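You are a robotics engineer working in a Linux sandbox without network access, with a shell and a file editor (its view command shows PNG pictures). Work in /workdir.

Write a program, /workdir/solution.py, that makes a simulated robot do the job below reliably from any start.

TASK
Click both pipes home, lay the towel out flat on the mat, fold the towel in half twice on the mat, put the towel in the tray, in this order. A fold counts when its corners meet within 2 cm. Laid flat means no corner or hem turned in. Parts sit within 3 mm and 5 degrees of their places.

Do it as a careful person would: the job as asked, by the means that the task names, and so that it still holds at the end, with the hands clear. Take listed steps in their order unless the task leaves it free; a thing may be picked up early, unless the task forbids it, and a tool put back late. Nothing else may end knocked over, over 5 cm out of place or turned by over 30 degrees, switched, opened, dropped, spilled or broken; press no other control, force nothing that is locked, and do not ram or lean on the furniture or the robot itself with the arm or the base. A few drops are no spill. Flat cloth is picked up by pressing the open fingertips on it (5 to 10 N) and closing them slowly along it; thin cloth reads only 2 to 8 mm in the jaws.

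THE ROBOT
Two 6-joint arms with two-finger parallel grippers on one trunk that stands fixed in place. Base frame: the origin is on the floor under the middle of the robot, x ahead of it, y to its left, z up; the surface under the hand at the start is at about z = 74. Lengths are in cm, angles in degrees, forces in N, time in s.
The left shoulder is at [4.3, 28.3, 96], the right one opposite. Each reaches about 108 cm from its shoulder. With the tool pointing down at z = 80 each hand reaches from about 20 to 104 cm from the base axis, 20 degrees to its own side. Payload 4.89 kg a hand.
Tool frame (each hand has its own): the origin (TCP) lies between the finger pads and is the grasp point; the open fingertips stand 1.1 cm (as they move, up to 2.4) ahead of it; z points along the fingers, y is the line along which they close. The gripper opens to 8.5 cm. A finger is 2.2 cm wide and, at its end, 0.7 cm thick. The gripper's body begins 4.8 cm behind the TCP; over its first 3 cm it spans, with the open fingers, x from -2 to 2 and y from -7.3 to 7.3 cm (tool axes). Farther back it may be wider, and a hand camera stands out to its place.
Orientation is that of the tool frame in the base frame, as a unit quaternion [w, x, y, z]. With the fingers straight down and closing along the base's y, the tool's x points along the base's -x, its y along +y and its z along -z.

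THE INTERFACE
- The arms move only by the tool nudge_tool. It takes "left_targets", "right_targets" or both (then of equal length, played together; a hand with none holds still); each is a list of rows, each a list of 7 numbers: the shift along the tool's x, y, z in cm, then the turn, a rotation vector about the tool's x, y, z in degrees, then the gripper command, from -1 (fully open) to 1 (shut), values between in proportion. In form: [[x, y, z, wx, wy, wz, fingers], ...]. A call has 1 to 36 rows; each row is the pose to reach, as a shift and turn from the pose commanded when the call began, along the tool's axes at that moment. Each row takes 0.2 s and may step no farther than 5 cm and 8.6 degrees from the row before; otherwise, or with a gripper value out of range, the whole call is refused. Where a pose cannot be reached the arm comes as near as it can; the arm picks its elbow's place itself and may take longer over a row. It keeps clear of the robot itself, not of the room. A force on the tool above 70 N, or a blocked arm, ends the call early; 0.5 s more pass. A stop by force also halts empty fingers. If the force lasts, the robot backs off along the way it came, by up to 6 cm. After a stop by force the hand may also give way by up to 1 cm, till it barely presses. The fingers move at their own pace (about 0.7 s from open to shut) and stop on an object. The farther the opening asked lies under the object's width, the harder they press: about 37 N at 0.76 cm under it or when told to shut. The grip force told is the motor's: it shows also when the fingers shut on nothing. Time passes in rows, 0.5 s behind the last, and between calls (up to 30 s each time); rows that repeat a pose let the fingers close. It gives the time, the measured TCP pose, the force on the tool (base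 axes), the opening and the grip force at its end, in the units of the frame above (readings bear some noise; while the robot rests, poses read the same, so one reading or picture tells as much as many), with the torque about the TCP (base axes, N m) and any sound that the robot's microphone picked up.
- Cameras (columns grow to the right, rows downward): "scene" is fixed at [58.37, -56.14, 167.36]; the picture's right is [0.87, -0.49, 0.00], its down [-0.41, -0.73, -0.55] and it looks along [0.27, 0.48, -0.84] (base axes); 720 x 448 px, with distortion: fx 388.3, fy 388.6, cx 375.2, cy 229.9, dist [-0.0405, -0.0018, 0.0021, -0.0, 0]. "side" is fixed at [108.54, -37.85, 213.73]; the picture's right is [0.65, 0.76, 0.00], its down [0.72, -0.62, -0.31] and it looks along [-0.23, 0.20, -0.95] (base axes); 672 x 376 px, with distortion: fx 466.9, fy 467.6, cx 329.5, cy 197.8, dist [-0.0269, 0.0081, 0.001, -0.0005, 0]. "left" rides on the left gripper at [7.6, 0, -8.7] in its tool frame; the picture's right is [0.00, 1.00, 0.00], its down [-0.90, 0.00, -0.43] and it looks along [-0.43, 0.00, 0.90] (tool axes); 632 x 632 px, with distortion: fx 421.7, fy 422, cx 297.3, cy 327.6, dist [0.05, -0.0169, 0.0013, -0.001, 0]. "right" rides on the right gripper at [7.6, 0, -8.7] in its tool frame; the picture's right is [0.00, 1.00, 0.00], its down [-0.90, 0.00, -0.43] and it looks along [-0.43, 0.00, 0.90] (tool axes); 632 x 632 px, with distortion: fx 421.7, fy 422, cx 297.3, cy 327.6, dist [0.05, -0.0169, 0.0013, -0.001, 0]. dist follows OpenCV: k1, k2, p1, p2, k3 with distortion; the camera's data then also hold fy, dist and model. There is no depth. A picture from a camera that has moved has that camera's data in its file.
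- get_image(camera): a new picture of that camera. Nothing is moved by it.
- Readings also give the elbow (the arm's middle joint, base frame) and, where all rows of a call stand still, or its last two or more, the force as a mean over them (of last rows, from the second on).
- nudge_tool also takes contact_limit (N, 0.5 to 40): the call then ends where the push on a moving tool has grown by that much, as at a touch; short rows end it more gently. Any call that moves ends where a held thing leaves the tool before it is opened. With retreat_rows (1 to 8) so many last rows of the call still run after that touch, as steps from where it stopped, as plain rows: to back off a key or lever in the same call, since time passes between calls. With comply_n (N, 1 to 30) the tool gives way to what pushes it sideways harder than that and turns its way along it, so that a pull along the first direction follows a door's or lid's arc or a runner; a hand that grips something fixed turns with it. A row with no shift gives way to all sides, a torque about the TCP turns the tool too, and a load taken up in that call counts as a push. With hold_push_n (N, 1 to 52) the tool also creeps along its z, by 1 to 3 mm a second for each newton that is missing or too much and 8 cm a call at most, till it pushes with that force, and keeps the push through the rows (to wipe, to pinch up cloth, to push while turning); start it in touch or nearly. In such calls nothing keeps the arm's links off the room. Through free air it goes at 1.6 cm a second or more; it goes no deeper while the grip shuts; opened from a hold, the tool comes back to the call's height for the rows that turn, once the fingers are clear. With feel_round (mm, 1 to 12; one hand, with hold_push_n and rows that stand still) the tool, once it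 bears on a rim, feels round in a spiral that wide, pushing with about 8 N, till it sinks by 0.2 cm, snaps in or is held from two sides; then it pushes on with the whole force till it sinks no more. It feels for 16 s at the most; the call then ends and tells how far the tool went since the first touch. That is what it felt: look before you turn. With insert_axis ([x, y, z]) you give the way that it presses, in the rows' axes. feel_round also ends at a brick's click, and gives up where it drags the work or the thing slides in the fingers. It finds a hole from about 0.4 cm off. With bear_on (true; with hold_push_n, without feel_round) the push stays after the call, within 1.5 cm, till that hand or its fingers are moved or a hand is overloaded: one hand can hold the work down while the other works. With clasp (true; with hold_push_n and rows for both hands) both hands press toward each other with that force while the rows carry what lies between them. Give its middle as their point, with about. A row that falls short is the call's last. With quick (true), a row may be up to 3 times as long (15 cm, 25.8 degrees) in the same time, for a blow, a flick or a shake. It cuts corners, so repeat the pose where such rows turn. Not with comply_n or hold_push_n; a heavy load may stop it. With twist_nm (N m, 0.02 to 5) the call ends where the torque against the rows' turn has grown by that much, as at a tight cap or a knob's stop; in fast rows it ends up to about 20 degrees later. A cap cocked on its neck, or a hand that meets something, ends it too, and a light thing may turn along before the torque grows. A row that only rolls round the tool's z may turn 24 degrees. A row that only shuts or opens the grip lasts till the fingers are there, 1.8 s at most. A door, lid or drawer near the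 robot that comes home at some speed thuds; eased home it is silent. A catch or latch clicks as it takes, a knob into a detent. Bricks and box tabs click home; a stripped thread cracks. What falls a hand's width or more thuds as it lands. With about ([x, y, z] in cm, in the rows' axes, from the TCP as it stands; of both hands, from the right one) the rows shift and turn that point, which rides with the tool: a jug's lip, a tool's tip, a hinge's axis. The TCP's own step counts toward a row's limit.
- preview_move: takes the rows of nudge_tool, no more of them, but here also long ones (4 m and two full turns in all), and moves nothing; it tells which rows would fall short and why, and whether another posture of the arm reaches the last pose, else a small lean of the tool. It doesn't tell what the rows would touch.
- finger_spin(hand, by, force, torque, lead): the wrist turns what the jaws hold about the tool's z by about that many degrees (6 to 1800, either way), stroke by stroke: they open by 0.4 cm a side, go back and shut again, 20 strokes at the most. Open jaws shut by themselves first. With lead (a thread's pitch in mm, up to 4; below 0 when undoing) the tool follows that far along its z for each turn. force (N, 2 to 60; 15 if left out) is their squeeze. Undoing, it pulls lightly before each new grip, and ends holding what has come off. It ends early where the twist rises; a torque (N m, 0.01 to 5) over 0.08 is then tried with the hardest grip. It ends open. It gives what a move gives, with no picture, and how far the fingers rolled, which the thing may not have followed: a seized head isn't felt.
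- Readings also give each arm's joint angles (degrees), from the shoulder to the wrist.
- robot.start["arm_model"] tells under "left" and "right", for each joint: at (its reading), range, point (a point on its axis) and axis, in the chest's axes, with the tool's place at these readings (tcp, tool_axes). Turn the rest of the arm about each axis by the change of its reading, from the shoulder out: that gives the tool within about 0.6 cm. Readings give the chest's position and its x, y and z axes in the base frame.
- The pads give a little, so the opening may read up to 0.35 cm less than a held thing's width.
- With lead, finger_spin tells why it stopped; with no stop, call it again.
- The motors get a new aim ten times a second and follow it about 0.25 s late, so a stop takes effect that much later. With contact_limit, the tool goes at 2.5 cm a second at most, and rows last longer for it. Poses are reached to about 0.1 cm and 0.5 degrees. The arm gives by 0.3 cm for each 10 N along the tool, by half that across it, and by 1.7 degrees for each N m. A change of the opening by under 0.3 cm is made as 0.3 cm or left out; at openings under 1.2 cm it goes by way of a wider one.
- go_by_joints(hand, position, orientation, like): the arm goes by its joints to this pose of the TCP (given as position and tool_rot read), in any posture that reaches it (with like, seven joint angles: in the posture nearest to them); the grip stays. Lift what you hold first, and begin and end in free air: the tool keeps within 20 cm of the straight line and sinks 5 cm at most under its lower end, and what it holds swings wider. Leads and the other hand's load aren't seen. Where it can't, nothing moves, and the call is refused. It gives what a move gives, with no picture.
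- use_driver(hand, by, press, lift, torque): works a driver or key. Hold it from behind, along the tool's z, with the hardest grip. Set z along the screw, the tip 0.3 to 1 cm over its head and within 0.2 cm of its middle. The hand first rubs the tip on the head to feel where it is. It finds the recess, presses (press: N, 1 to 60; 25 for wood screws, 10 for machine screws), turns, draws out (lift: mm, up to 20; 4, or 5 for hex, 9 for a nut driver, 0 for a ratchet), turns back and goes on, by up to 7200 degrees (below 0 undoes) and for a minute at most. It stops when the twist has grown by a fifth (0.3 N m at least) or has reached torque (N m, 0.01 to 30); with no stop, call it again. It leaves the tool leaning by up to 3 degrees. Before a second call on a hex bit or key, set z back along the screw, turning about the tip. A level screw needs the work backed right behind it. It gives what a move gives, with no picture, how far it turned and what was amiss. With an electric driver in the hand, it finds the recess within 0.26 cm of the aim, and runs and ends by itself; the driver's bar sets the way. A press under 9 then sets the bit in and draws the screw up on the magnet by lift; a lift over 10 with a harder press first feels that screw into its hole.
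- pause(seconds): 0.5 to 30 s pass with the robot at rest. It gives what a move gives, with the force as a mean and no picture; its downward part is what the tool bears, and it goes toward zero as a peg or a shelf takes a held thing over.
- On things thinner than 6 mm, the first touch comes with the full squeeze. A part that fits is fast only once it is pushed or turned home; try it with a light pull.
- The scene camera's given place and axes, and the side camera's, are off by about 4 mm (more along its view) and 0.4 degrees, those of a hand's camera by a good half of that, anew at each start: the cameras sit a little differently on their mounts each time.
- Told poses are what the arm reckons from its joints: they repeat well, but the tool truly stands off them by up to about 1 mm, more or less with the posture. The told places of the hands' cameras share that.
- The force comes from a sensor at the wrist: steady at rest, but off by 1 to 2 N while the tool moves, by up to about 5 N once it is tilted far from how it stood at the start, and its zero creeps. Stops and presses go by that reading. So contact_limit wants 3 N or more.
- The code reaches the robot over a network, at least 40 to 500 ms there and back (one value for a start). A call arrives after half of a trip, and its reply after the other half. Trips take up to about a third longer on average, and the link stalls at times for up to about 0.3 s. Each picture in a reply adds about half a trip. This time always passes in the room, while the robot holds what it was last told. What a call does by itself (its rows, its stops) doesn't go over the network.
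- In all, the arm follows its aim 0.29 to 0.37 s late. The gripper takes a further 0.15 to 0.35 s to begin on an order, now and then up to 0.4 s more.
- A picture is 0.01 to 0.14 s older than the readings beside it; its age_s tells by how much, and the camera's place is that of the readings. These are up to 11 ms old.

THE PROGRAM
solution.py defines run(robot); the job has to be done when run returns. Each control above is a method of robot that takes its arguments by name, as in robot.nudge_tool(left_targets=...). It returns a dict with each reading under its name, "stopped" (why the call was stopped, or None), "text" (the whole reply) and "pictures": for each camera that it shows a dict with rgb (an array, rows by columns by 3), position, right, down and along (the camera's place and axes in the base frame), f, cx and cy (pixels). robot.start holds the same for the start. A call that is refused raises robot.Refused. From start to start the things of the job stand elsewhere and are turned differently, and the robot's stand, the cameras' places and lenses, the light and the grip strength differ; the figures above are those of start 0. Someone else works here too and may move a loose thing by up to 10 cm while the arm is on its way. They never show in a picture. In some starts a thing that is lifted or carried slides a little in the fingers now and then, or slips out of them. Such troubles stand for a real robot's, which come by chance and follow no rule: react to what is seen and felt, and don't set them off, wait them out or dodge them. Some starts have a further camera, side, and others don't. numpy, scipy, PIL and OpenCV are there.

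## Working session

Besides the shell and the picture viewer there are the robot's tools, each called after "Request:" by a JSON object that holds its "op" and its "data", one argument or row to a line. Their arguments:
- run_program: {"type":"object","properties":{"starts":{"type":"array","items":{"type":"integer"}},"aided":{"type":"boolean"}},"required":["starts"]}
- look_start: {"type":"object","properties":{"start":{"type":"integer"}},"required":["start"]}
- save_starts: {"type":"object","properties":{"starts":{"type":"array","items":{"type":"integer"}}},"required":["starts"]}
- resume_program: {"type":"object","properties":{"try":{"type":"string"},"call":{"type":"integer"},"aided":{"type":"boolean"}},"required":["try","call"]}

Start 0 reads:
clock: 0.0
left_position: [69.75, 20.82, 99.62]
left_tool_rot: [0.0, 0.0, 1.0, 0.0]
left_wrist_force: [0.0, 0.0, 0.0]
left_ft_torque: [0.0, 0.0, 0.0]
left_width: 8.52
left_grasp_force: 0.0
left_joint angles: [6.9, 25.2, 0.0, 80.6, 105.7, 90.0, 6.9]
left_elbow: [23.9, 39.1, 134.48]
right_position: [60.2, -28.04, 102.01]
right_tool_rot: [0.001, 0.001, 1.0, 0.0]
right_wrist_force: [0.0, 0.0, 0.0]
right_ft_torque: [0.0, 0.0, 0.0]
right_width: 8.52
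right_grasp_force: 0.0
right_joint angles: [0.6, 9.4, 0.0, 98.1, 107.5, 90.0, 0.7]
right_elbow: [12.91, -41.21, 137.89]
chest position: [0.01, 0.0, 96.01]
chest axes: [[1.0, -0.0004, 0.0], [0.0004, 1.0, 0.0], [0.0, 0.0, 1.0]]
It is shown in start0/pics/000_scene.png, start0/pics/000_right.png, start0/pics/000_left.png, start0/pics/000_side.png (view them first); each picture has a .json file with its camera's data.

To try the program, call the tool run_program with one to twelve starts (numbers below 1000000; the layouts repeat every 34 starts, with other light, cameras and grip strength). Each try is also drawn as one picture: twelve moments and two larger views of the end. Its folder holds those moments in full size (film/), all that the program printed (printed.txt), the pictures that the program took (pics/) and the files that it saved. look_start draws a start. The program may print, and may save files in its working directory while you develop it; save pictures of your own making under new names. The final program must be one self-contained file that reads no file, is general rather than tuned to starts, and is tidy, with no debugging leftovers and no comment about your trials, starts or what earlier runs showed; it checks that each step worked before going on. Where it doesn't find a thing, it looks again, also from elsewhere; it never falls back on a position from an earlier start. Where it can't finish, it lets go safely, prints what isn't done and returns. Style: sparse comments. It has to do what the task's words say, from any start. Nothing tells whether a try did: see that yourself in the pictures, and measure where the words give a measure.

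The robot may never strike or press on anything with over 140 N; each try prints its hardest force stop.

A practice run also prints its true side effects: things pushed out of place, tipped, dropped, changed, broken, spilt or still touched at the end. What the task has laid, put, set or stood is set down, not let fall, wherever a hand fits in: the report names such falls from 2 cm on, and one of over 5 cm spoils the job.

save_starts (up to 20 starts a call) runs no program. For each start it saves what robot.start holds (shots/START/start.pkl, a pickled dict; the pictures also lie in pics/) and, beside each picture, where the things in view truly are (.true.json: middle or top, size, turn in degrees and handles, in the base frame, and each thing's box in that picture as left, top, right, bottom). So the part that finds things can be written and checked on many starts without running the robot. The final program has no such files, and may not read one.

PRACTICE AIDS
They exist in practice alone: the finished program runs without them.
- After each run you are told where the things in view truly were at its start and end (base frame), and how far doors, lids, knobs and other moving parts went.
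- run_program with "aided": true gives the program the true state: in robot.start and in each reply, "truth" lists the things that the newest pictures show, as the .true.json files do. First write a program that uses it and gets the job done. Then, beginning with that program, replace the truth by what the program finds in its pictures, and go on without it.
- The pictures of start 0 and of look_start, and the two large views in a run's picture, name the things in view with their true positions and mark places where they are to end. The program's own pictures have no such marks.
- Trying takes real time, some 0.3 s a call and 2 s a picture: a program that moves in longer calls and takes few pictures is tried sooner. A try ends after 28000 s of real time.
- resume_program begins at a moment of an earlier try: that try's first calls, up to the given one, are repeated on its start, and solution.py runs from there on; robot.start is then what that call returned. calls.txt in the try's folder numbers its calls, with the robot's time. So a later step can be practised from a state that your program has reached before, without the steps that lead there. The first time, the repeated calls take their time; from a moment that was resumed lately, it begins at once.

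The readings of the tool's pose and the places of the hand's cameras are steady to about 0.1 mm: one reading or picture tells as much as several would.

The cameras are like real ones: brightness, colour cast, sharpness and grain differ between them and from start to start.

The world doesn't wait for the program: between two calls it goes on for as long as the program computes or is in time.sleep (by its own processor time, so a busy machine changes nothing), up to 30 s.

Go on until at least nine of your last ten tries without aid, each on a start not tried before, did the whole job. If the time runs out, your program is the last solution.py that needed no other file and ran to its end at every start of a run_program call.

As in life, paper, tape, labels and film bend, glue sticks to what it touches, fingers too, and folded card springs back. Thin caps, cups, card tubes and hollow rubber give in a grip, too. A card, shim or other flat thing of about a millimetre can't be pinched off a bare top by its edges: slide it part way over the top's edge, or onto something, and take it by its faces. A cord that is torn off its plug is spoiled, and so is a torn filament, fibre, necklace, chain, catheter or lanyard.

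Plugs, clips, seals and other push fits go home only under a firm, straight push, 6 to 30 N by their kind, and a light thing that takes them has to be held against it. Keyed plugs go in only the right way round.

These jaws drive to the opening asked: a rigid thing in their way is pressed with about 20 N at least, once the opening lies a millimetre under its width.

```bash
cd /workdir; ls -laR . | head -50; cat start0/pics/*.json; nproc; free -g; python3 -c "import sys,cv2,numpy,scipy;print(sys.version,cv2.__version__,numpy.__version__,scipy.__version__)"
```

```text
.:
total 16
drwxr-xr-x  4 agent agent 4096 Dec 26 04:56 .
drwxr-xr-x 22 root  root  4096 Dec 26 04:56 ..
drwxr-xr-x  2 agent agent 4096 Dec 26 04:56 pics
drwxr-xr-x  3 agent agent 4096 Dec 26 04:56 start0

./pics:
total 8
drwxr-xr-x 2 agent agent 4096 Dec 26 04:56 .
drwxr-xr-x 4 agent agent 4096 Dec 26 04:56 ..

./start0:
total 12
drwxr-xr-x 3 agent agent 4096 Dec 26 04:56 .
drwxr-xr-x 4 agent agent 4096 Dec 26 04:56 ..
drwxr-xr-x 2 agent agent 4096 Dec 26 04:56 pics

./start0/pics:
total 1564
drwxr-xr-x 2 agent agent   4096 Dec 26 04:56 .
drwxr-xr-x 3 agent agent   4096 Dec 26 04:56 ..
-rw-r--r-- 1 agent agent    266 Jan  1  1970 000_left.json
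-rw-r--r-- 1 agent agent 373597 Jan  1  1970 000_left.png
-rw-r--r-- 1 agent agent    268 Jan  1  1970 000_right.json
-rw-r--r-- 1 agent agent 404587 Jan  1  1970 000_right.png
-rw-r--r-- 1 agent agent    271 Jan  1  1970 000_scene.json
-rw-r--r-- 1 agent agent 436977 Jan  1  1970 000_scene.png
-rw-r--r-- 1 agent agent    274 Jan  1  1970 000_side.json
-rw-r--r-- 1 agent agent 353911 Jan  1  1970 000_side.png
{"position": [62.25, 20.79, 108.3], "right": [0.0013, 1.0, -0.0012], "down": [0.9029, -0.0007, 0.43], "along": [0.43, -0.0016, -0.9029], "f": 421.7, "cx": 297.3, "cy": 327.6, "fy": 422.0, "dist": [0.05, -0.0169, 0.0013, -0.001, 0], "model": "radial", "age_s": 0.133}{"position": [52.74, -28.0, 110.64], "right": [0.0037, 1.0, -0.0005], "down": [0.902, -0.0031, 0.4317], "along": [0.4317, -0.002, -0.902], "f": 421.7, "cx": 297.3, "cy": 327.6, "fy": 422.0, "dist": [0.05, -0.0169, 0.0013, -0.001, 0], "model": "radial", "age_s": 0.125}{"position": [58.37, -56.14, 167.36], "right": [0.874, -0.4859, 0.0], "down": [-0.4068, -0.7317, -0.547], "along": [0.2658, 0.4781, -0.8371], "f": 388.3, "cx": 375.2, "cy": 229.9, "fy": 388.6, "dist": [-0.0405, -0.0018, 0.0021, -0.0, 0], "model": "radial", "age_s": 0.11}{"position": [108.54, -37.85, 213.73], "right": [0.6537, 0.7567, 0.0], "down": [0.7201, -0.6221, -0.3075], "along": [-0.2327, 0.201, -0.9516], "f": 466.9, "cx": 329.5, "cy": 197.8, "fy": 467.6, "dist": [-0.0269, 0.0081, 0.001, -0.0005, 0], "model": "radial", "age_s": 0.113}2
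               total        used        free      shared  buff/cache   available
Mem:               3           0           3           0           0           3
Swap:              0           0           0
3.13.15 (main, Aug  5 2026, 12:25:43) [GCC 15.3.0] 4.12.0 2.3.5 1.16.1
```

View /workdir/start0/pics/000_scene.png

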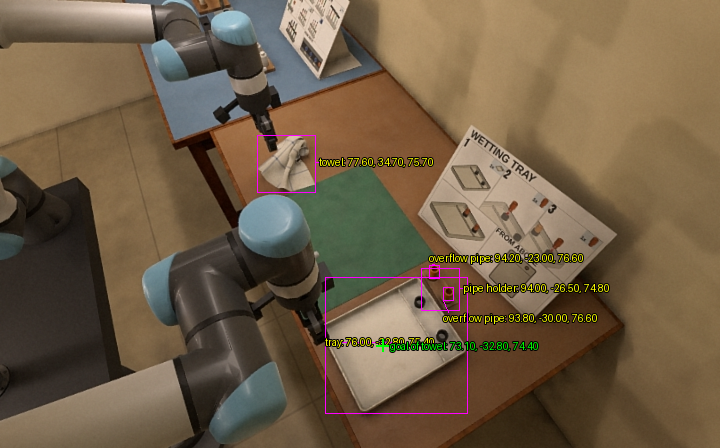

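View /workdir/start0/pics/000_side.png

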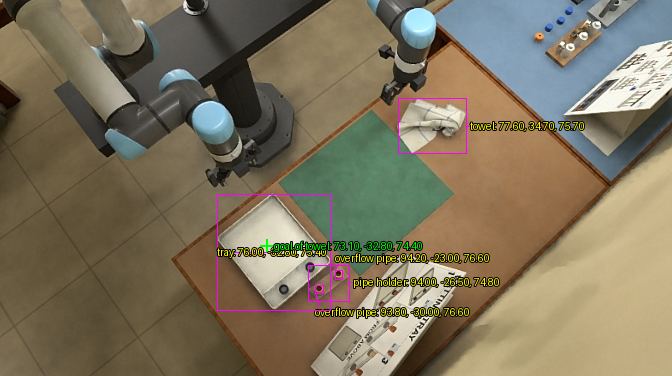

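View /workdir/start0/pics/000_left.png

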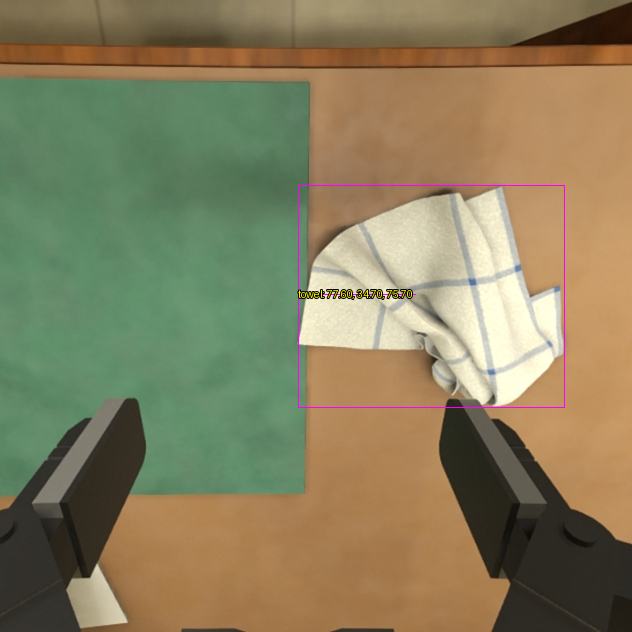

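View /workdir/start0/pics/000_right.png

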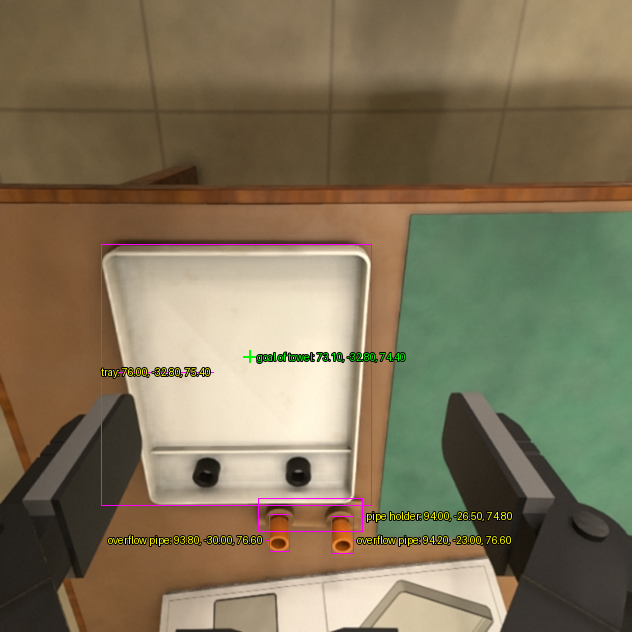

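Request:
{"op": "save_starts", "data": {
  "starts": [0,1,2,3,4,5,6,7,8,9,10,11,12,13,14,15,16,17,18,19]
}}

```text
shots/0: start.pkl, pics/000_scene.true.json, pics/000_right.true.json, pics/000_left.true.json, pics/000_side.true.json
shots/1: start.pkl, pics/000_scene.true.json, pics/000_right.true.json, pics/000_left.true.json, pics/000_side.true.json
shots/2: start.pkl, pics/000_scene.true.json, pics/000_right.true.json, pics/000_left.true.json, pics/000_side.true.json
shots/3: start.pkl, pics/000_scene.true.json, pics/000_right.true.json, pics/000_left.true.json, pics/000_side.true.json
shots/4: start.pkl, pics/000_scene.true.json, pics/000_right.true.json, pics/000_left.true.json, pics/000_side.true.json
shots/5: start.pkl, pics/000_scene.true.json, pics/000_right.true.json, pics/000_left.true.json, pics/000_side.true.json
shots/6: start.pkl, pics/000_scene.true.json, pics/000_right.true.json, pics/000_left.true.json, pics/000_side.true.json
shots/7: start.pkl, pics/000_scene.true.json, pics/000_right.true.json, pics/000_left.true.json, pics/000_side.true.json
shots/8: start.pkl, pics/000_scene.true.json, pics/000_right.true.json, pics/000_left.true.json, pics/000_side.true.json
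shots/9: start.pkl, pics/000_scene.true.json, pics/000_right.true.json, pics/000_left.true.json, pics/000_side.true.json
shots/10: start.pkl, pics/000_scene.true.json, pics/000_right.true.json, pics/000_left.true.json, pics/000_side.true.json
shots/11: start.pkl, pics/000_scene.true.json, pics/000_right.true.json, pics/000_left.true.json, pics/000_side.true.json
shots/12: start.pkl, pics/000_scene.true.json, pics/000_right.true.json, pics/000_left.true.json, pics/000_side.true.json
shots/13: start.pkl, pics/000_scene.true.json, pics/000_right.true.json, pics/000_left.true.json, pics/000_side.true.json
shots/14: start.pkl, pics/000_scene.true.json, pics/000_right.true.json, pics/000_left.true.json, pics/000_side.true.json
shots/15: start.pkl, pics/000_scene.true.json, pics/000_right.true.json, pics/000_left.true.json, pics/000_side.true.json
shots/16: start.pkl, pics/000_scene.true.json, pics/000_right.true.json, pics/000_left.true.json, pics/000_side.true.json
shots/17: start.pkl, pics/000_scene.true.json, pics/000_right.true.json, pics/000_left.true.json, pics/000_side.true.json
shots/18: start.pkl, pics/000_scene.true.json, pics/000_right.true.json, pics/000_left.true.json, pics/000_side.true.json
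shots/19: start.pkl, pics/000_scene.true.json, pics/000_right.true.json, pics/000_left.true.json, pics/000_side.true.json
```

```bash
cd /workdir; ls -R shots/0; cat shots/0/pics/*.true.json; python3 -c "
import pickle
s=pickle.load(open('shots/0/start.pkl','rb'))
for k,v in s.items():
    if k=='pictures':
        for c,p in v.items(): print(c,{a:(b if a!='rgb' else b.shape) for a,b in p.items()})
    else: print(k,':',v)
"
```

```text
shots/0:
pics
start.pkl

shots/0/pics:
000_left.json
000_left.png
000_left.true.json
000_right.json
000_right.png
000_right.true.json
000_scene.json
000_scene.png
000_scene.true.json
000_side.json
000_side.png
000_side.true.json
{"time_s": 0.0, "things": [{"name": "overflow pipe", "centre": [94.2, -23.0, 76.6], "size": [2.2, 2.2, 4.0], "yaw": 177.0, "tilt": 0, "foot_top_z": [74.6, 78.6]}, {"name": "overflow pipe", "centre": [93.8, -30.0, 76.6], "size": [2.2, 2.2, 4.0], "yaw": 177.0, "tilt": 0, "foot_top_z": [74.6, 78.6]}, {"name": "towel", "centre": [77.6, 34.7, 75.7], "corners": [[70.8, 22.8, 76.1], [79.9, 20.9, 74.5], [81.1, 44.8, 74.1], [66.4, 36.3, 74.2]], "top_z": 79.9, "own_corners": [[74.4, 43.0, 74.1], [81.9, 38.4, 74.1], [79.9, 20.9, 74.5], [66.4, 36.3, 74.2]], "lies_open": 0.32, "box": [298, 185, 564, 407]}, {"name": "mat", "top": [79.0, 1.7, 74.3], "size": [40.0, 39.0], "yaw": -90.0}, {"name": "wet tray", "top": [73.1, -32.8, 74.4], "size": [21.4, 21.7], "yaw": -90.0}, {"name": "tray", "centre": [76.0, -32.8, 75.4], "size": [22.0, 28.0, 2.8], "yaw": -90.0, "tilt": 0, "foot_top_z": [74.0, 76.8]}, {"name": "pipe holder", "centre": [94.0, -26.5, 74.8], "size": [12.0, 4.4, 1.6], "yaw": -93.0, "tilt": 0, "foot_top_z": [74.0, 75.6]}]}{"time_s": 0.0, "things": [{"name": "overflow pipe", "centre": [94.2, -23.0, 76.6], "size": [2.2, 2.2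, 4.0], "yaw": 177.0, "tilt": 0, "foot_top_z": [74.6, 78.6], "box": [331, 516, 353, 553]}, {"name": "overflow pipe", "centre": [93.8, -30.0, 76.6], "size": [2.2, 2.2, 4.0], "yaw": 177.0, "tilt": 0, "foot_top_z": [74.6, 78.6], "box": [269, 514, 289, 551]}, {"name": "towel", "centre": [77.6, 34.7, 75.7], "corners": [[70.8, 22.8, 76.1], [79.9, 20.9, 74.5], [81.1, 44.8, 74.1], [66.4, 36.3, 74.2]], "top_z": 79.9, "own_corners": [[74.4, 43.0, 74.1], [81.9, 38.4, 74.1], [79.9, 20.9, 74.5], [66.4, 36.3, 74.2]], "lies_open": 0.32}, {"name": "mat", "top": [79.0, 1.7, 74.3], "size": [40.0, 39.0], "yaw": -90.0}, {"name": "wet tray", "top": [73.1, -32.8, 74.4], "size": [21.4, 21.7], "yaw": -90.0}, {"name": "tray", "centre": [76.0, -32.8, 75.4], "size": [22.0, 28.0, 2.8], "yaw": -90.0, "tilt": 0, "foot_top_z": [74.0, 76.8], "box": [101, 244, 371, 505]}, {"name": "pipe holder", "centre": [94.0, -26.5, 74.8], "size": [12.0, 4.4, 1.6], "yaw": -93.0, "tilt": 0, "foot_top_z": [74.0, 75.6], "box": [258, 498, 362, 531]}]}{"time_s": 0.0, "things": [{"name": "overflow pipe", "centre": [94.2, -23.0, 76.6], "size": [2.2, 2.2, 4.0], "yaw": 177.0, "tilt": 0, "foot_top_z": [74.6, 78.6], "box": [429, 265, 439, 278]}, {"name": "overflow pipe", "centre": [93.8, -30.0, 76.6], "size": [2.2, 2.2, 4.0], "yaw": 177.0, "tilt": 0, "foot_top_z": [74.6, 78.6], "box": [443, 287, 453, 300]}, {"name": "towel", "centre": [77.6, 34.7, 75.7], "corners": [[70.8, 22.8, 76.1], [79.9, 20.9, 74.5], [81.1, 44.8, 74.1], [66.4, 36.3, 74.2]], "top_z": 79.9, "own_corners": [[74.4, 43.0, 74.1], [81.9, 38.4, 74.1], [79.9, 20.9, 74.5], [66.4, 36.3, 74.2]], "lies_open": 0.32, "box": [257, 135, 315, 192]}, {"name": "mat", "top": [79.0, 1.7, 74.3], "size": [40.0, 39.0], "yaw": -90.0}, {"name": "wet tray", "top": [73.1, -32.8, 74.4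], "size": [21.4, 21.7], "yaw": -90.0}, {"name": "tray", "centre": [76.0, -32.8, 75.4], "size": [22.0, 28.0, 2.8], "yaw": -90.0, "tilt": 0, "foot_top_z": [74.0, 76.8], "box": [325, 277, 467, 413]}, {"name": "pipe holder", "centre": [94.0, -26.5, 74.8], "size": [12.0, 4.4, 1.6], "yaw": -93.0, "tilt": 0, "foot_top_z": [74.0, 75.6], "box": [421, 268, 459, 310]}]}{"time_s": 0.0, "things": [{"name": "overflow pipe", "centre": [94.2, -23.0, 76.6], "size": [2.2, 2.2, 4.0], "yaw": 177.0, "tilt": 0, "foot_top_z": [74.6, 78.6], "box": [335, 270, 342, 279]}, {"name": "overflow pipe", "centre": [93.8, -30.0, 76.6], "size": [2.2, 2.2, 4.0], "yaw": 177.0, "tilt": 0, "foot_top_z": [74.6, 78.6], "box": [315, 285, 323, 293]}, {"name": "towel", "centre": [77.6, 34.7, 75.7], "corners": [[70.8, 22.8, 76.1], [79.9, 20.9, 74.5], [81.1, 44.8, 74.1], [66.4, 36.3, 74.2]], "top_z": 79.9, "own_corners": [[74.4, 43.0, 74.1], [81.9, 38.4, 74.1], [79.9, 20.9, 74.5], [66.4, 36.3, 74.2]], "lies_open": 0.32, "box": [398, 98, 466, 153]}, {"name": "mat", "top": [79.0, 1.7, 74.3], "size": [40.0, 39.0], "yaw": -90.0}, {"name": "wet tray", "top": [73.1, -32.8, 74.4], "size": [21.4, 21.7], "yaw": -90.0}, {"name": "tray", "centre": [76.0, -32.8, 75.4], "size": [22.0, 28.0, 2.8], "yaw": -90.0, "tilt": 0, "foot_top_z": [74.0, 76.8], "box": [217, 194, 330, 310]}, {"name": "pipe holder", "centre": [94.0, -26.5, 74.8], "size": [12.0, 4.4, 1.6], "yaw": -93.0, "tilt": 0, "foot_top_z": [74.0, 75.6], "box": [308, 265, 349, 301]}]}stopped : None
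text : clock: 0.0
left_position: [69.75, 20.82, 99.62]
left_tool_rot: [0.0, 0.0, 1.0, 0.0]
left_wrist_force: [0.0, 0.0, 0.0]
left_ft_torque: [0.0, 0.0, 0.0]
left_width: 8.52
left_grasp_force: 0.0
left_joint angles: [6.9, 25.2, 0.0, 80.6, 105.7, 90.0, 6.9]
left_elbow: [23.9, 39.1, 134.48]
right_position: [60.2, -28.04, 102.01]
right_tool_rot: [0.001, 0.001, 1.0, 0.0]
right_wrist_force: [0.0, 0.0, 0.0]
right_ft_torque: [0.0, 0.0, 0.0]
right_width: 8.52
right_grasp_force: 0.0
right_joint angles: [0.6, 9.4, 0.0, 98.1, 107.5, 90.0, 0.7]
right_elbow: [12.91, -41.21, 137.89]
chest position: [0.01, 0.0, 96.01]
chest axes: [[1.0, -0.0004, 0.0], [0.0004, 1.0, 0.0], [0.0, 0.0, 1.0]]
clock : 0.0
left_position : [69.75, 20.82, 99.62]
left_tool_rot : [0.0, 0.0, 1.0, 0.0]
left_wrist_force : [0.0, 0.0, 0.0]
left_ft_torque : [0.0, 0.0, 0.0]
left_width : 8.52
left_grasp_force : 0.0
left_joint angles : [6.9, 25.2, 0.0, 80.6, 105.7, 90.0, 6.9]
left_elbow : [23.9, 39.1, 134.48]
right_position : [60.2, -28.04, 102.01]
right_tool_rot : [0.001, 0.001, 1.0, 0.0]
right_wrist_force : [0.0, 0.0, 0.0]
right_ft_torque : [0.0, 0.0, 0.0]
right_width : 8.52
right_grasp_force : 0.0
right_joint angles : [0.6, 9.4, 0.0, 98.1, 107.5, 90.0, 0.7]
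right_elbow : [12.91, -41.21, 137.89]
chest position : [0.01, 0.0, 96.01]
chest axes : [[1.0, -0.0004, 0.0], [0.0004, 1.0, 0.0], [0.0, 0.0, 1.0]]
scene {'position': array([ 58.37, -56.14, 167.36]), 'right': array([ 0.874 , -0.4859,  0.    ]), 'down': array([-0.4068, -0.7317, -0.547 ]), 'along': array([ 0.2658,  0.4781, -0.8371]), 'f': 388.3, 'cx': 375.2, 'cy': 229.9, 'fy': 388.6, 'dist': array([-0.0405, -0.0018,  0.0021, -0.    ,  0.    ]), 'model': 'radial', 'age_s': 0.11, 'rgb': (448, 720, 3)}
right {'position': array([ 52.74, -28.  , 110.64]), 'right': array([ 3.7e-03,  1.0e+00, -5.0e-04]), 'down': array([ 0.902 , -0.0031,  0.4317]), 'along': array([ 0.4317, -0.002 , -0.902 ]), 'f': 421.7, 'cx': 297.3, 'cy': 327.6, 'fy': 422.0, 'dist': array([ 0.05  , -0.0169,  0.0013, -0.001 ,  0.    ]), 'model': 'radial', 'age_s': 0.125, 'rgb': (632, 632, 3)}
left {'position': array([ 62.25,  20.79, 108.3 ]), 'right': array([ 0.0013,  1.    , -0.0012]), 'down': array([ 9.029e-01, -7.000e-04,  4.300e-01]), 'along': array([ 0.43  , -0.0016, -0.9029]), 'f': 421.7, 'cx': 297.3, 'cy': 327.6, 'fy': 422.0, 'dist': array([ 0.05  , -0.0169,  0.0013, -0.001 ,  0.    ]), 'model': 'radial', 'age_s': 0.133, 'rgb': (632, 632, 3)}
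side {'position': array([108.54, -37.85, 213.73]), 'right': array([0.6537, 0.7567, 0.    ]), 'down': array([ 0.7201, -0.6221, -0.3075]), 'along': array([-0.2327,  0.201 , -0.9516]), 'f': 466.9, 'cx': 329.5, 'cy': 197.8, 'fy': 467.6, 'dist': array([-0.0269,  0.0081,  0.001 , -0.0005,  0.    ]), 'model': 'radial', 'age_s': 0.113, 'rgb': (376, 672, 3)}
arm_model : {'left': {'at': [6.86, 25.18, 0.0, 80.56, 105.75, 89.98, 6.91], 'range': [[-170.0, 170.0], [-95.0, 112.0], [0.0, 0.0], [2.0, 164.0], [-66.0, 273.0], [-170.0, 170.0], [-175.0, 175.0]], 'point': [[6.0, 42.0, 0.0], [4.35, 28.3, 0.0], [4.35, 28.3, 0.0], [23.87, 39.14, 38.46], [61.33, 34.64, 27.82], [59.81, 22.03, 27.82], [69.74, 20.83, 17.82]], 'axis': [[0.0, 0.0, -1.0], [0.1195, 0.9928, 0.0], [0.0, 0.0, 0.0], [0.1195, 0.9928, 0.0], [-0.1195, -0.9928, 0.0], [0.9928, -0.1195, 0.0001], [0.0, 0.0003, 1.0]], 'slides': [False, False, False, False, False, False, False], 'tcp': [69.74, 20.83, 3.62], 'tool_axes': [[-1.0, -0.0009, 0.0], [-0.0009, 1.0, -0.0003], [0.0, -0.0003, -1.0]]}, 'right': {'at': [0.62, 9.38, 0.0, 98.05, 107.52, 89.99, 0.7], 'range': [[-170.0, 170.0], [-95.0, 112.0], [0.0, 0.0], [2.0, 164.0], [-66.0, 273.0], [-170.0, 170.0], [-175.0, 175.0]], 'point': [[6.0, -42.0, 0.0], [5.85, -28.2, 0.0], [5.85, -28.2, 0.0], [12.92, -41.23, 41.93], [50.32, -40.82, 30.19], [50.18, -28.12, 30.19], [60.2, -28.01, 20.2]], 'axis': [[0.0, 0.0, 1.0], [-0.0108, 0.9999, 0.0], [0.0, 0.0, 0.0], [-0.0108, 0.9999, 0.0], [0.0108, -0.9999, 0.0], [-0.9999, -0.0108, -0.0015], [0.0015, 0.0002, -1.0]], 'slides': [False, False, False, False, False, False, False], 'tcp': [60.22, -28.01, 6.0], 'tool_axes': [[-1.0, 0.0015, -0.0015], [0.0015, 1.0, 0.0002], [0.0015, 0.0002, -1.0]]}}
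```

Request:
{"op": "save_starts", "data": {
  "starts": [20,21,22,23,24,25,26,27,28,29,30,31,32,33]
}}

```text
shots/20: start.pkl, pics/000_scene.true.json, pics/000_right.true.json, pics/000_left.true.json, pics/000_side.true.json
shots/21: start.pkl, pics/000_scene.true.json, pics/000_right.true.json, pics/000_left.true.json, pics/000_side.true.json
shots/22: start.pkl, pics/000_scene.true.json, pics/000_right.true.json, pics/000_left.true.json, pics/000_side.true.json
shots/23: start.pkl, pics/000_scene.true.json, pics/000_right.true.json, pics/000_left.true.json, pics/000_side.true.json
shots/24: start.pkl, pics/000_scene.true.json, pics/000_right.true.json, pics/000_left.true.json, pics/000_side.true.json
shots/25: start.pkl, pics/000_scene.true.json, pics/000_right.true.json, pics/000_left.true.json, pics/000_side.true.json
shots/26: start.pkl, pics/000_scene.true.json, pics/000_right.true.json, pics/000_left.true.json, pics/000_side.true.json
shots/27: start.pkl, pics/000_scene.true.json, pics/000_right.true.json, pics/000_left.true.json, pics/000_side.true.json
shots/28: start.pkl, pics/000_scene.true.json, pics/000_right.true.json, pics/000_left.true.json, pics/000_side.true.json
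shots/29: start.pkl, pics/000_scene.true.json, pics/000_right.true.json, pics/000_left.true.json, pics/000_side.true.json
shots/30: start.pkl, pics/000_scene.true.json, pics/000_right.true.json, pics/000_left.true.json, pics/000_side.true.json
shots/31: start.pkl, pics/000_scene.true.json, pics/000_right.true.json, pics/000_left.true.json, pics/000_side.true.json
shots/32: start.pkl, pics/000_scene.true.json, pics/000_right.true.json, pics/000_left.true.json, pics/000_side.true.json
shots/33: start.pkl, pics/000_scene.true.json, pics/000_right.true.json, pics/000_left.true.json, pics/000_side.true.json
```

```bash
cd /workdir; mkdir -p dev; cat > dev/summ.py <<'E'
import json,pickle,glob,sys,numpy as np
for s in sorted(int(p.split('/')[-1]) for p in glob.glob('shots/*')):
    st=pickle.load(open(f'shots/{s}/start.pkl','rb'))
    T={}
    for f in glob.glob(f'shots/{s}/pics/*.true.json'):
        for t in json.load(open(f))['things']:
            T.setdefault(t['name'],[])
            tt={k:v for k,v in t.items() if k!='box'}
            if tt not in T[t['name']]: T[t['name']].append(tt)
    print(s,list(st['pictures']),'L',st['left_position'],'R',st['right_position'],'chest',st['chest position'])
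    for n,l in T.items():
        for t in l:
            if n=='towel': print('   ',n,t['centre'],t['top_z'],t['lies_open'])
            elif n=='wet tray': pass
            else: print('   ',n,t.get('centre',t.get('top')),t.get('size'),t.get('yaw'))
E
python3 dev/summ.py
```

```text
0 ['scene', 'right', 'left', 'side'] L [69.75, 20.82, 99.62] R [60.2, -28.04, 102.01] chest [0.01, 0.0, 96.01]
    overflow pipe [94.2, -23.0, 76.6] [2.2, 2.2, 4.0] 177.0
    overflow pipe [93.8, -30.0, 76.6] [2.2, 2.2, 4.0] 177.0
    towel [77.6, 34.7, 75.7] 79.9 0.32
    mat [79.0, 1.7, 74.3] [40.0, 39.0] -90.0
    tray [76.0, -32.8, 75.4] [22.0, 28.0, 2.8] -90.0
    pipe holder [94.0, -26.5, 74.8] [12.0, 4.4, 1.6] -93.0
1 ['scene', 'right', 'left', 'side'] L [67.06, 25.3, 98.14] R [57.64, -30.47, 108.37] chest [-0.01, -0.02, 96.02]
    overflow pipe [95.8, -28.2, 76.6] [2.2, 2.2, 4.0] 179.0
    overflow pipe [95.7, -35.2, 76.6] [2.2, 2.2, 4.0] 179.0
    towel [77.6, 34.7, 75.7] 79.9 0.32
    mat [79.0, 1.7, 74.3] [40.0, 39.0] -90.0
    tray [76.0, -32.8, 75.4] [22.0, 28.0, 2.8] -90.0
2 ['scene', 'right', 'left', 'side'] L [66.31, 20.5, 100.77] R [39.98, -62.46, 103.2] chest [0.01, -0.0, 96.01]
    overflow pipe [96.7, -25.8, 76.6] [2.2, 2.2, 4.0] 174.0
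    overflow pipe [96.0, -32.8, 76.6] [2.2, 2.2, 4.0] 174.0
    towel [77.6, 34.7, 75.7] 79.9 0.32
    mat [79.0, 1.7, 74.3] [40.0, 39.0] -90.0
3 ['scene', 'right', 'left', 'side'] L [53.92, 15.3, 104.47] R [53.92, -30.95, 101.06] chest [-0.01, 0.0, 96.0]
    overflow pipe [97.4, -27.1, 76.6] [2.2, 2.2, 4.0] 170.0
    overflow pipe [96.3, -34.0, 76.6] [2.2, 2.2, 4.0] 170.0
    towel [77.6, 34.7, 75.7] 79.9 0.32
    mat [79.0, 1.7, 74.3] [40.0, 39.0] -90.0
    tray [76.0, -32.8, 75.4] [22.0, 28.0, 2.8] -90.0
4 ['scene', 'right', 'left', 'side'] L [53.75, 16.0, 108.42] R [58.75, -23.53, 106.14] chest [0.01, 0.01, 95.99]
    overflow pipe [94.6, -25.7, 76.6] [2.2, 2.2, 4.0] 178.0
    overflow pipe [94.4, -32.7, 76.6] [2.2, 2.2, 4.0] 178.0
    towel [77.6, 34.7, 75.7] 79.9 0.32
    mat [79.0, 1.7, 74.3] [40.0, 39.0] -90.0
    tray [76.0, -32.8, 75.4] [22.0, 28.0, 2.8] -90.0
5 ['scene', 'right', 'left', 'side'] L [56.37, 27.99, 98.97] R [51.96, -28.8, 108.5] chest [0.02, -0.0, 96.02]
    overflow pipe [94.8, -26.8, 76.6] [2.2, 2.2, 4.0] 176.0
    overflow pipe [94.4, -33.8, 76.6] [2.2, 2.2, 4.0] 176.0
    towel [77.6, 34.7, 75.7] 79.9 0.32
    mat [79.0, 1.7, 74.3] [40.0, 39.0] -90.0
    tray [76.0, -32.8, 75.4] [22.0, 28.0, 2.8] -90.0
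6 ['scene', 'right', 'left', 'side'] L [61.19, 28.43, 98.57] R [39.06, -62.3, 106.81] chest [-0.0, -0.01, 96.01]
    overflow pipe [95.6, -23.8, 76.6] [2.2, 2.2, 4.0] 175.0
    overflow pipe [95.0, -30.8, 76.6] [2.2, 2.2, 4.0] 175.0
    towel [77.6, 34.7, 75.7] 79.9 0.32
    mat [79.0, 1.7, 74.3] [40.0, 39.0] -90.0
7 ['scene', 'right', 'left', 'side'] L [57.59, 18.98, 100.04] R [38.68, -62.73, 98.38] chest [0.01, -0.01, 96.0]
    overflow pipe [95.0, -28.1, 76.6] [2.2, 2.2, 4.0] 178.0
    overflow pipe [94.8, -35.1, 76.6] [2.2, 2.2, 4.0] 178.0
    towel [77.6, 34.7, 75.7] 79.9 0.32
    mat [79.0, 1.7, 74.3] [40.0, 39.0] -90.0
8 ['scene', 'right', 'left', 'side'] L [65.75, 26.36, 106.37] R [37.98, -62.57, 100.12] chest [0.0, 0.0, 96.01]
    overflow pipe [95.0, -24.4, 76.6] [2.2, 2.2, 4.0] 175.0
    overflow pipe [94.4, -31.3, 76.6] [2.2, 2.2, 4.0] 175.0
    towel [77.6, 34.7, 75.7] 79.9 0.32
    mat [79.0, 1.7, 74.3] [40.0, 39.0] -90.0
9 ['scene', 'right', 'left', 'side'] L [57.72, 24.19, 100.36] R [64.73, -35.12, 103.58] chest [-0.0, 0.0, 95.99]
    overflow pipe [95.0, -27.8, 76.6] [2.2, 2.2, 4.0] -165.0
    overflow pipe [96.7, -34.6, 76.6] [2.2, 2.2, 4.0] -165.0
    towel [77.6, 34.7, 75.7] 79.9 0.32
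    mat [79.0, 1.7, 74.3] [40.0, 39.0] -90.0
    tray [76.0, -32.8, 75.4] [22.0, 28.0, 2.8] -90.0
    pipe holder [95.8, -31.2, 74.8] [12.0, 4.4, 1.6] -75.0
10 ['scene', 'right', 'left', 'side'] L [64.14, 20.93, 107.41] R [70.87, -37.07, 103.03] chest [0.0, -0.02, 96.0]
    overflow pipe [95.1, -25.3, 76.6] [2.2, 2.2, 4.0] -178.0
    overflow pipe [95.3, -32.3, 76.6] [2.2, 2.2, 4.0] -178.0
    towel [77.6, 34.7, 75.7] 79.9 0.32
    mat [79.0, 1.7, 74.3] [40.0, 39.0] -90.0
    tray [76.0, -32.8, 75.4] [22.0, 28.0, 2.8] -90.0
    pipe holder [95.2, -28.8, 74.8] [12.0, 4.4, 1.6] -88.0
    leaflet [109.9, -33.5, 87.3] [42.0, 19.3, 26.5] -92.0
11 ['scene', 'right', 'left', 'side'] L [55.38, 23.19, 97.69] R [61.34, -32.91, 104.28] chest [-0.01, 0.01, 96.0]
    overflow pipe [95.5, -29.3, 76.6] [2.2, 2.2, 4.0] -178.0
    overflow pipe [95.7, -36.3, 76.6] [2.2, 2.2, 4.0] -178.0
    towel [77.6, 34.7, 75.7] 79.9 0.32
    mat [79.0, 1.7, 74.3] [40.0, 39.0] -90.0
    tray [76.0, -32.8, 75.4] [22.0, 28.0, 2.8] -90.0
12 ['scene', 'right', 'left', 'side'] L [64.76, 23.48, 106.3] R [70.5, -33.11, 100.8] chest [-0.0, 0.01, 96.0]
    overflow pipe [97.0, -29.6, 76.6] [2.2, 2.2, 4.0] 169.0
    overflow pipe [95.6, -36.4, 76.6] [2.2, 2.2, 4.0] 169.0
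    towel [77.6, 34.7, 75.7] 79.9 0.32
    mat [79.0, 1.7, 74.3] [40.0, 39.0] -90.0
    tray [76.0, -32.8, 75.4] [22.0, 28.0, 2.8] -90.0
    pipe holder [96.3, -33.0, 74.8] [12.0, 4.4, 1.6] -101.0
13 ['scene', 'right', 'left', 'side'] L [51.97, 21.04, 99.76] R [60.06, -29.68, 104.94] chest [-0.0, -0.0, 95.99]
    overflow pipe [95.4, -29.6, 76.6] [2.2, 2.2, 4.0] 176.0
    overflow pipe [94.9, -36.6, 76.6] [2.2, 2.2, 4.0] 176.0
    towel [77.6, 34.7, 75.7] 79.9 0.32
    mat [79.0, 1.7, 74.3] [40.0, 39.0] -90.0
    tray [76.0, -32.8, 75.4] [22.0, 28.0, 2.8] -90.0
14 ['scene', 'right', 'left', 'side'] L [53.05, 18.07, 105.67] R [62.7, -29.89, 100.31] chest [-0.01, 0.0, 95.99]
    overflow pipe [96.2, -23.7, 76.6] [2.2, 2.2, 4.0] 178.0
    overflow pipe [96.0, -30.7, 76.6] [2.2, 2.2, 4.0] 178.0
    towel [77.6, 34.7, 75.7] 79.9 0.32
    mat [79.0, 1.7, 74.3] [40.0, 39.0] -90.0
    tray [76.0, -32.8, 75.4] [22.0, 28.0, 2.8] -90.0
    pipe holder [96.1, -27.2, 74.8] [12.0, 4.4, 1.6] -92.0
15 ['scene', 'right', 'left', 'side'] L [61.82, 22.26, 101.48] R [39.35, -62.74, 101.26] chest [-0.0, 0.01, 95.99]
    overflow pipe [97.0, -29.1, 76.6] [2.2, 2.2, 4.0] 174.0
    overflow pipe [96.2, -36.0, 76.6] [2.2, 2.2, 4.0] 174.0
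    towel [77.6, 34.7, 75.7] 79.9 0.32
    mat [79.0, 1.7, 74.3] [40.0, 39.0] -90.0
16 ['scene', 'right', 'left', 'side'] L [66.56, 31.7, 106.81] R [39.25, -62.62, 101.66] chest [-0.0, -0.0, 95.99]
    overflow pipe [96.6, -27.7, 76.6] [2.2, 2.2, 4.0] 171.0
    overflow pipe [95.5, -34.6, 76.6] [2.2, 2.2, 4.0] 171.0
    towel [77.6, 34.7, 75.7] 79.9 0.32
    mat [79.0, 1.7, 74.3] [40.0, 39.0] -90.0
17 ['scene', 'right', 'left', 'side'] L [71.05, 31.3, 100.4] R [40.1, -62.87, 102.16] chest [0.01, 0.01, 96.0]
    overflow pipe [96.2, -29.9, 76.6] [2.2, 2.2, 4.0] 172.0
    overflow pipe [95.2, -36.9, 76.6] [2.2, 2.2, 4.0] 172.0
    towel [77.6, 34.7, 75.7] 79.9 0.32
    mat [79.0, 1.7, 74.3] [40.0, 39.0] -90.0
18 ['scene', 'right', 'left', 'side'] L [53.55, 16.79, 105.76] R [67.69, -31.62, 102.09] chest [0.01, 0.0, 95.99]
    overflow pipe [97.2, -28.2, 76.6] [2.2, 2.2, 4.0] 176.0
    overflow pipe [96.7, -35.2, 76.6] [2.2, 2.2, 4.0] 176.0
    towel [77.6, 34.7, 75.7] 79.9 0.32
    mat [79.0, 1.7, 74.3] [40.0, 39.0] -90.0
    tray [76.0, -32.8, 75.4] [22.0, 28.0, 2.8] -90.0
    pipe holder [97.0, -31.7, 74.8] [12.0, 4.4, 1.6] -94.0
19 ['scene', 'right', 'left', 'side'] L [61.58, 17.29, 98.34] R [65.03, -34.24, 108.42] chest [-0.0, 0.01, 95.99]
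    overflow pipe [94.8, -23.2, 76.6] [2.2, 2.2, 4.0] -174.0
    overflow pipe [95.6, -30.2, 76.6] [2.2, 2.2, 4.0] -174.0
    towel [77.6, 34.7, 75.7] 79.9 0.32
    mat [79.0, 1.7, 74.3] [40.0, 39.0] -90.0
    tray [76.0, -32.8, 75.4] [22.0, 28.0, 2.8] -90.0
20 ['scene', 'right', 'left', 'side'] L [51.5, 22.2, 107.3] R [37.85, -62.66, 97.84] chest [-0.01, -0.02, 95.99]
    overflow pipe [95.2, -25.3, 76.6] [2.2, 2.2, 4.0] -160.0
    overflow pipe [97.6, -31.9, 76.6] [2.2, 2.2, 4.0] -160.0
    towel [77.6, 34.7, 75.7] 79.9 0.32
    mat [79.0, 1.7, 74.3] [40.0, 39.0] -90.0
21 ['scene', 'right', 'left', 'side'] L [57.47, 16.68, 97.94] R [52.53, -30.46, 107.67] chest [0.01, 0.01, 95.99]
    overflow pipe [96.7, -26.7, 76.6] [2.2, 2.2, 4.0] 170.0
    overflow pipe [95.5, -33.6, 76.6] [2.2, 2.2, 4.0] 170.0
    towel [77.6, 34.7, 75.7] 79.9 0.32
    mat [79.0, 1.7, 74.3] [40.0, 39.0] -90.0
    tray [76.0, -32.8, 75.4] [22.0, 28.0, 2.8] -90.0
22 ['scene', 'right', 'left', 'side'] L [53.53, 16.65, 105.08] R [38.1, -62.36, 107.05] chest [-0.01, -0.01, 96.01]
    overflow pipe [95.6, -23.0, 76.6] [2.2, 2.2, 4.0] 169.0
    overflow pipe [94.3, -29.9, 76.6] [2.2, 2.2, 4.0] 169.0
    towel [77.6, 34.7, 75.7] 79.9 0.32
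    mat [79.0, 1.7, 74.3] [40.0, 39.0] -90.0
23 ['scene', 'right', 'left', 'side'] L [58.03, 25.19, 101.7] R [64.63, -36.71, 107.34] chest [0.0, -0.02, 95.99]
    overflow pipe [96.9, -27.3, 76.6] [2.2, 2.2, 4.0] 174.0
    overflow pipe [96.2, -34.2, 76.6] [2.2, 2.2, 4.0] 174.0
    towel [77.6, 34.7, 75.7] 79.9 0.32
    mat [79.0, 1.7, 74.3] [40.0, 39.0] -90.0
    tray [76.0, -32.8, 75.4] [22.0, 28.0, 2.8] -90.0
24 ['scene', 'right', 'left', 'side'] L [53.42, 16.99, 98.88] R [59.55, -34.85, 101.89] chest [0.0, 0.0, 96.0]
    overflow pipe [96.4, -26.4, 76.6] [2.2, 2.2, 4.0] -170.0
    overflow pipe [97.6, -33.3, 76.6] [2.2, 2.2, 4.0] -170.0
    towel [77.6, 34.7, 75.7] 79.9 0.32
    mat [79.0, 1.7, 74.3] [40.0, 39.0] -90.0
    tray [76.0, -32.8, 75.4] [22.0, 28.0, 2.8] -90.0
25 ['scene', 'right', 'left', 'side'] L [64.1, 22.34, 101.08] R [37.61, -62.74, 102.95] chest [0.0, -0.01, 95.99]
    overflow pipe [95.9, -26.1, 76.6] [2.2, 2.2, 4.0] 174.0
    overflow pipe [95.2, -33.0, 76.6] [2.2, 2.2, 4.0] 174.0
    towel [77.6, 34.7, 75.7] 79.9 0.32
    mat [79.0, 1.7, 74.3] [40.0, 39.0] -90.0
26 ['scene', 'right', 'left', 'side'] L [61.75, 25.3, 97.7] R [37.5, -62.78, 104.45] chest [-0.0, 0.01, 95.99]
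    overflow pipe [96.4, -25.9, 76.6] [2.2, 2.2, 4.0] 173.0
    overflow pipe [95.6, -32.8, 76.6] [2.2, 2.2, 4.0] 173.0
    towel [77.6, 34.7, 75.7] 79.9 0.32
    mat [79.0, 1.7, 74.3] [40.0, 39.0] -90.0
27 ['scene', 'right', 'left', 'side'] L [55.84, 20.65, 106.71] R [67.03, -33.2, 107.92] chest [0.0, -0.01, 96.01]
    overflow pipe [95.1, -23.8, 76.6] [2.2, 2.2, 4.0] -180.0
    overflow pipe [95.2, -30.8, 76.6] [2.2, 2.2, 4.0] -180.0
    towel [77.6, 34.7, 75.7] 79.9 0.32
    mat [79.0, 1.7, 74.3] [40.0, 39.0] -90.0
    tray [76.0, -32.8, 75.4] [22.0, 28.0, 2.8] -90.0
    pipe holder [95.2, -27.3, 74.8] [12.0, 4.4, 1.6] -90.0
28 ['scene', 'right', 'left', 'side'] L [67.47, 27.75, 105.91] R [57.36, -33.14, 104.19] chest [0.02, -0.02, 96.02]
    overflow pipe [94.9, -30.5, 76.6] [2.2, 2.2, 4.0] -177.0
    overflow pipe [95.3, -37.5, 76.6] [2.2, 2.2, 4.0] -177.0
    towel [77.6, 34.7, 75.7] 79.9 0.32
    mat [79.0, 1.7, 74.3] [40.0, 39.0] -90.0
    tray [76.0, -32.8, 75.4] [22.0, 28.0, 2.8] -90.0
29 ['scene', 'right', 'left', 'side'] L [63.54, 21.93, 101.17] R [64.14, -30.2, 106.82] chest [-0.0, 0.01, 95.99]
    overflow pipe [94.7, -25.7, 76.6] [2.2, 2.2, 4.0] -178.0
    overflow pipe [94.9, -32.7, 76.6] [2.2, 2.2, 4.0] -178.0
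    towel [77.6, 34.7, 75.7] 79.9 0.32
    mat [79.0, 1.7, 74.3] [40.0, 39.0] -90.0
    tray [76.0, -32.8, 75.4] [22.0, 28.0, 2.8] -90.0
    pipe holder [94.8, -29.2, 74.8] [12.0, 4.4, 1.6] -88.0
30 ['scene', 'right', 'left', 'side'] L [54.07, 14.68, 104.07] R [65.09, -32.99, 100.46] chest [0.02, -0.01, 96.03]
    overflow pipe [97.6, -29.1, 76.6] [2.2, 2.2, 4.0] 172.0
    overflow pipe [96.7, -36.0, 76.6] [2.2, 2.2, 4.0] 172.0
    towel [77.6, 34.7, 75.7] 79.9 0.32
    mat [79.0, 1.7, 74.3] [40.0, 39.0] -90.0
    tray [76.0, -32.8, 75.4] [22.0, 28.0, 2.8] -90.0
    pipe holder [97.2, -32.5, 74.8] [12.0, 4.4, 1.6] -98.0
31 ['scene', 'right', 'left', 'side'] L [56.98, 23.89, 102.12] R [64.17, -37.79, 99.26] chest [0.0, -0.01, 95.98]
    overflow pipe [95.2, -25.6, 76.6] [2.2, 2.2, 4.0] 171.0
    overflow pipe [94.2, -32.6, 76.6] [2.2, 2.2, 4.0] 171.0
    towel [77.6, 34.7, 75.7] 79.9 0.32
    mat [79.0, 1.7, 74.3] [40.0, 39.0] -90.0
    tray [76.0, -32.8, 75.4] [22.0, 28.0, 2.8] -90.0
    pipe holder [94.7, -29.1, 74.8] [12.0, 4.4, 1.6] -99.0
32 ['scene', 'right', 'left', 'side'] L [63.66, 17.47, 99.45] R [60.26, -29.59, 107.48] chest [0.02, -0.02, 96.0]
    overflow pipe [96.1, -30.5, 76.6] [2.2, 2.2, 4.0] 165.0
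    overflow pipe [94.3, -37.3, 76.6] [2.2, 2.2, 4.0] 165.0
    towel [77.6, 34.7, 75.7] 79.9 0.32
    mat [79.0, 1.7, 74.3] [40.0, 39.0] -90.0
    tray [76.0, -32.8, 75.4] [22.0, 28.0, 2.8] -90.0
33 ['scene', 'right', 'left', 'side'] L [60.1, 17.91, 106.04] R [39.81, -62.3, 103.45] chest [-0.01, 0.0, 95.98]
    overflow pipe [94.6, -24.5, 76.6] [2.2, 2.2, 4.0] -178.0
    overflow pipe [94.8, -31.5, 76.6] [2.2, 2.2, 4.0] -178.0
    towel [77.6, 34.7, 75.7] 79.9 0.32
    mat [79.0, 1.7, 74.3] [40.0, 39.0] -90.0
```

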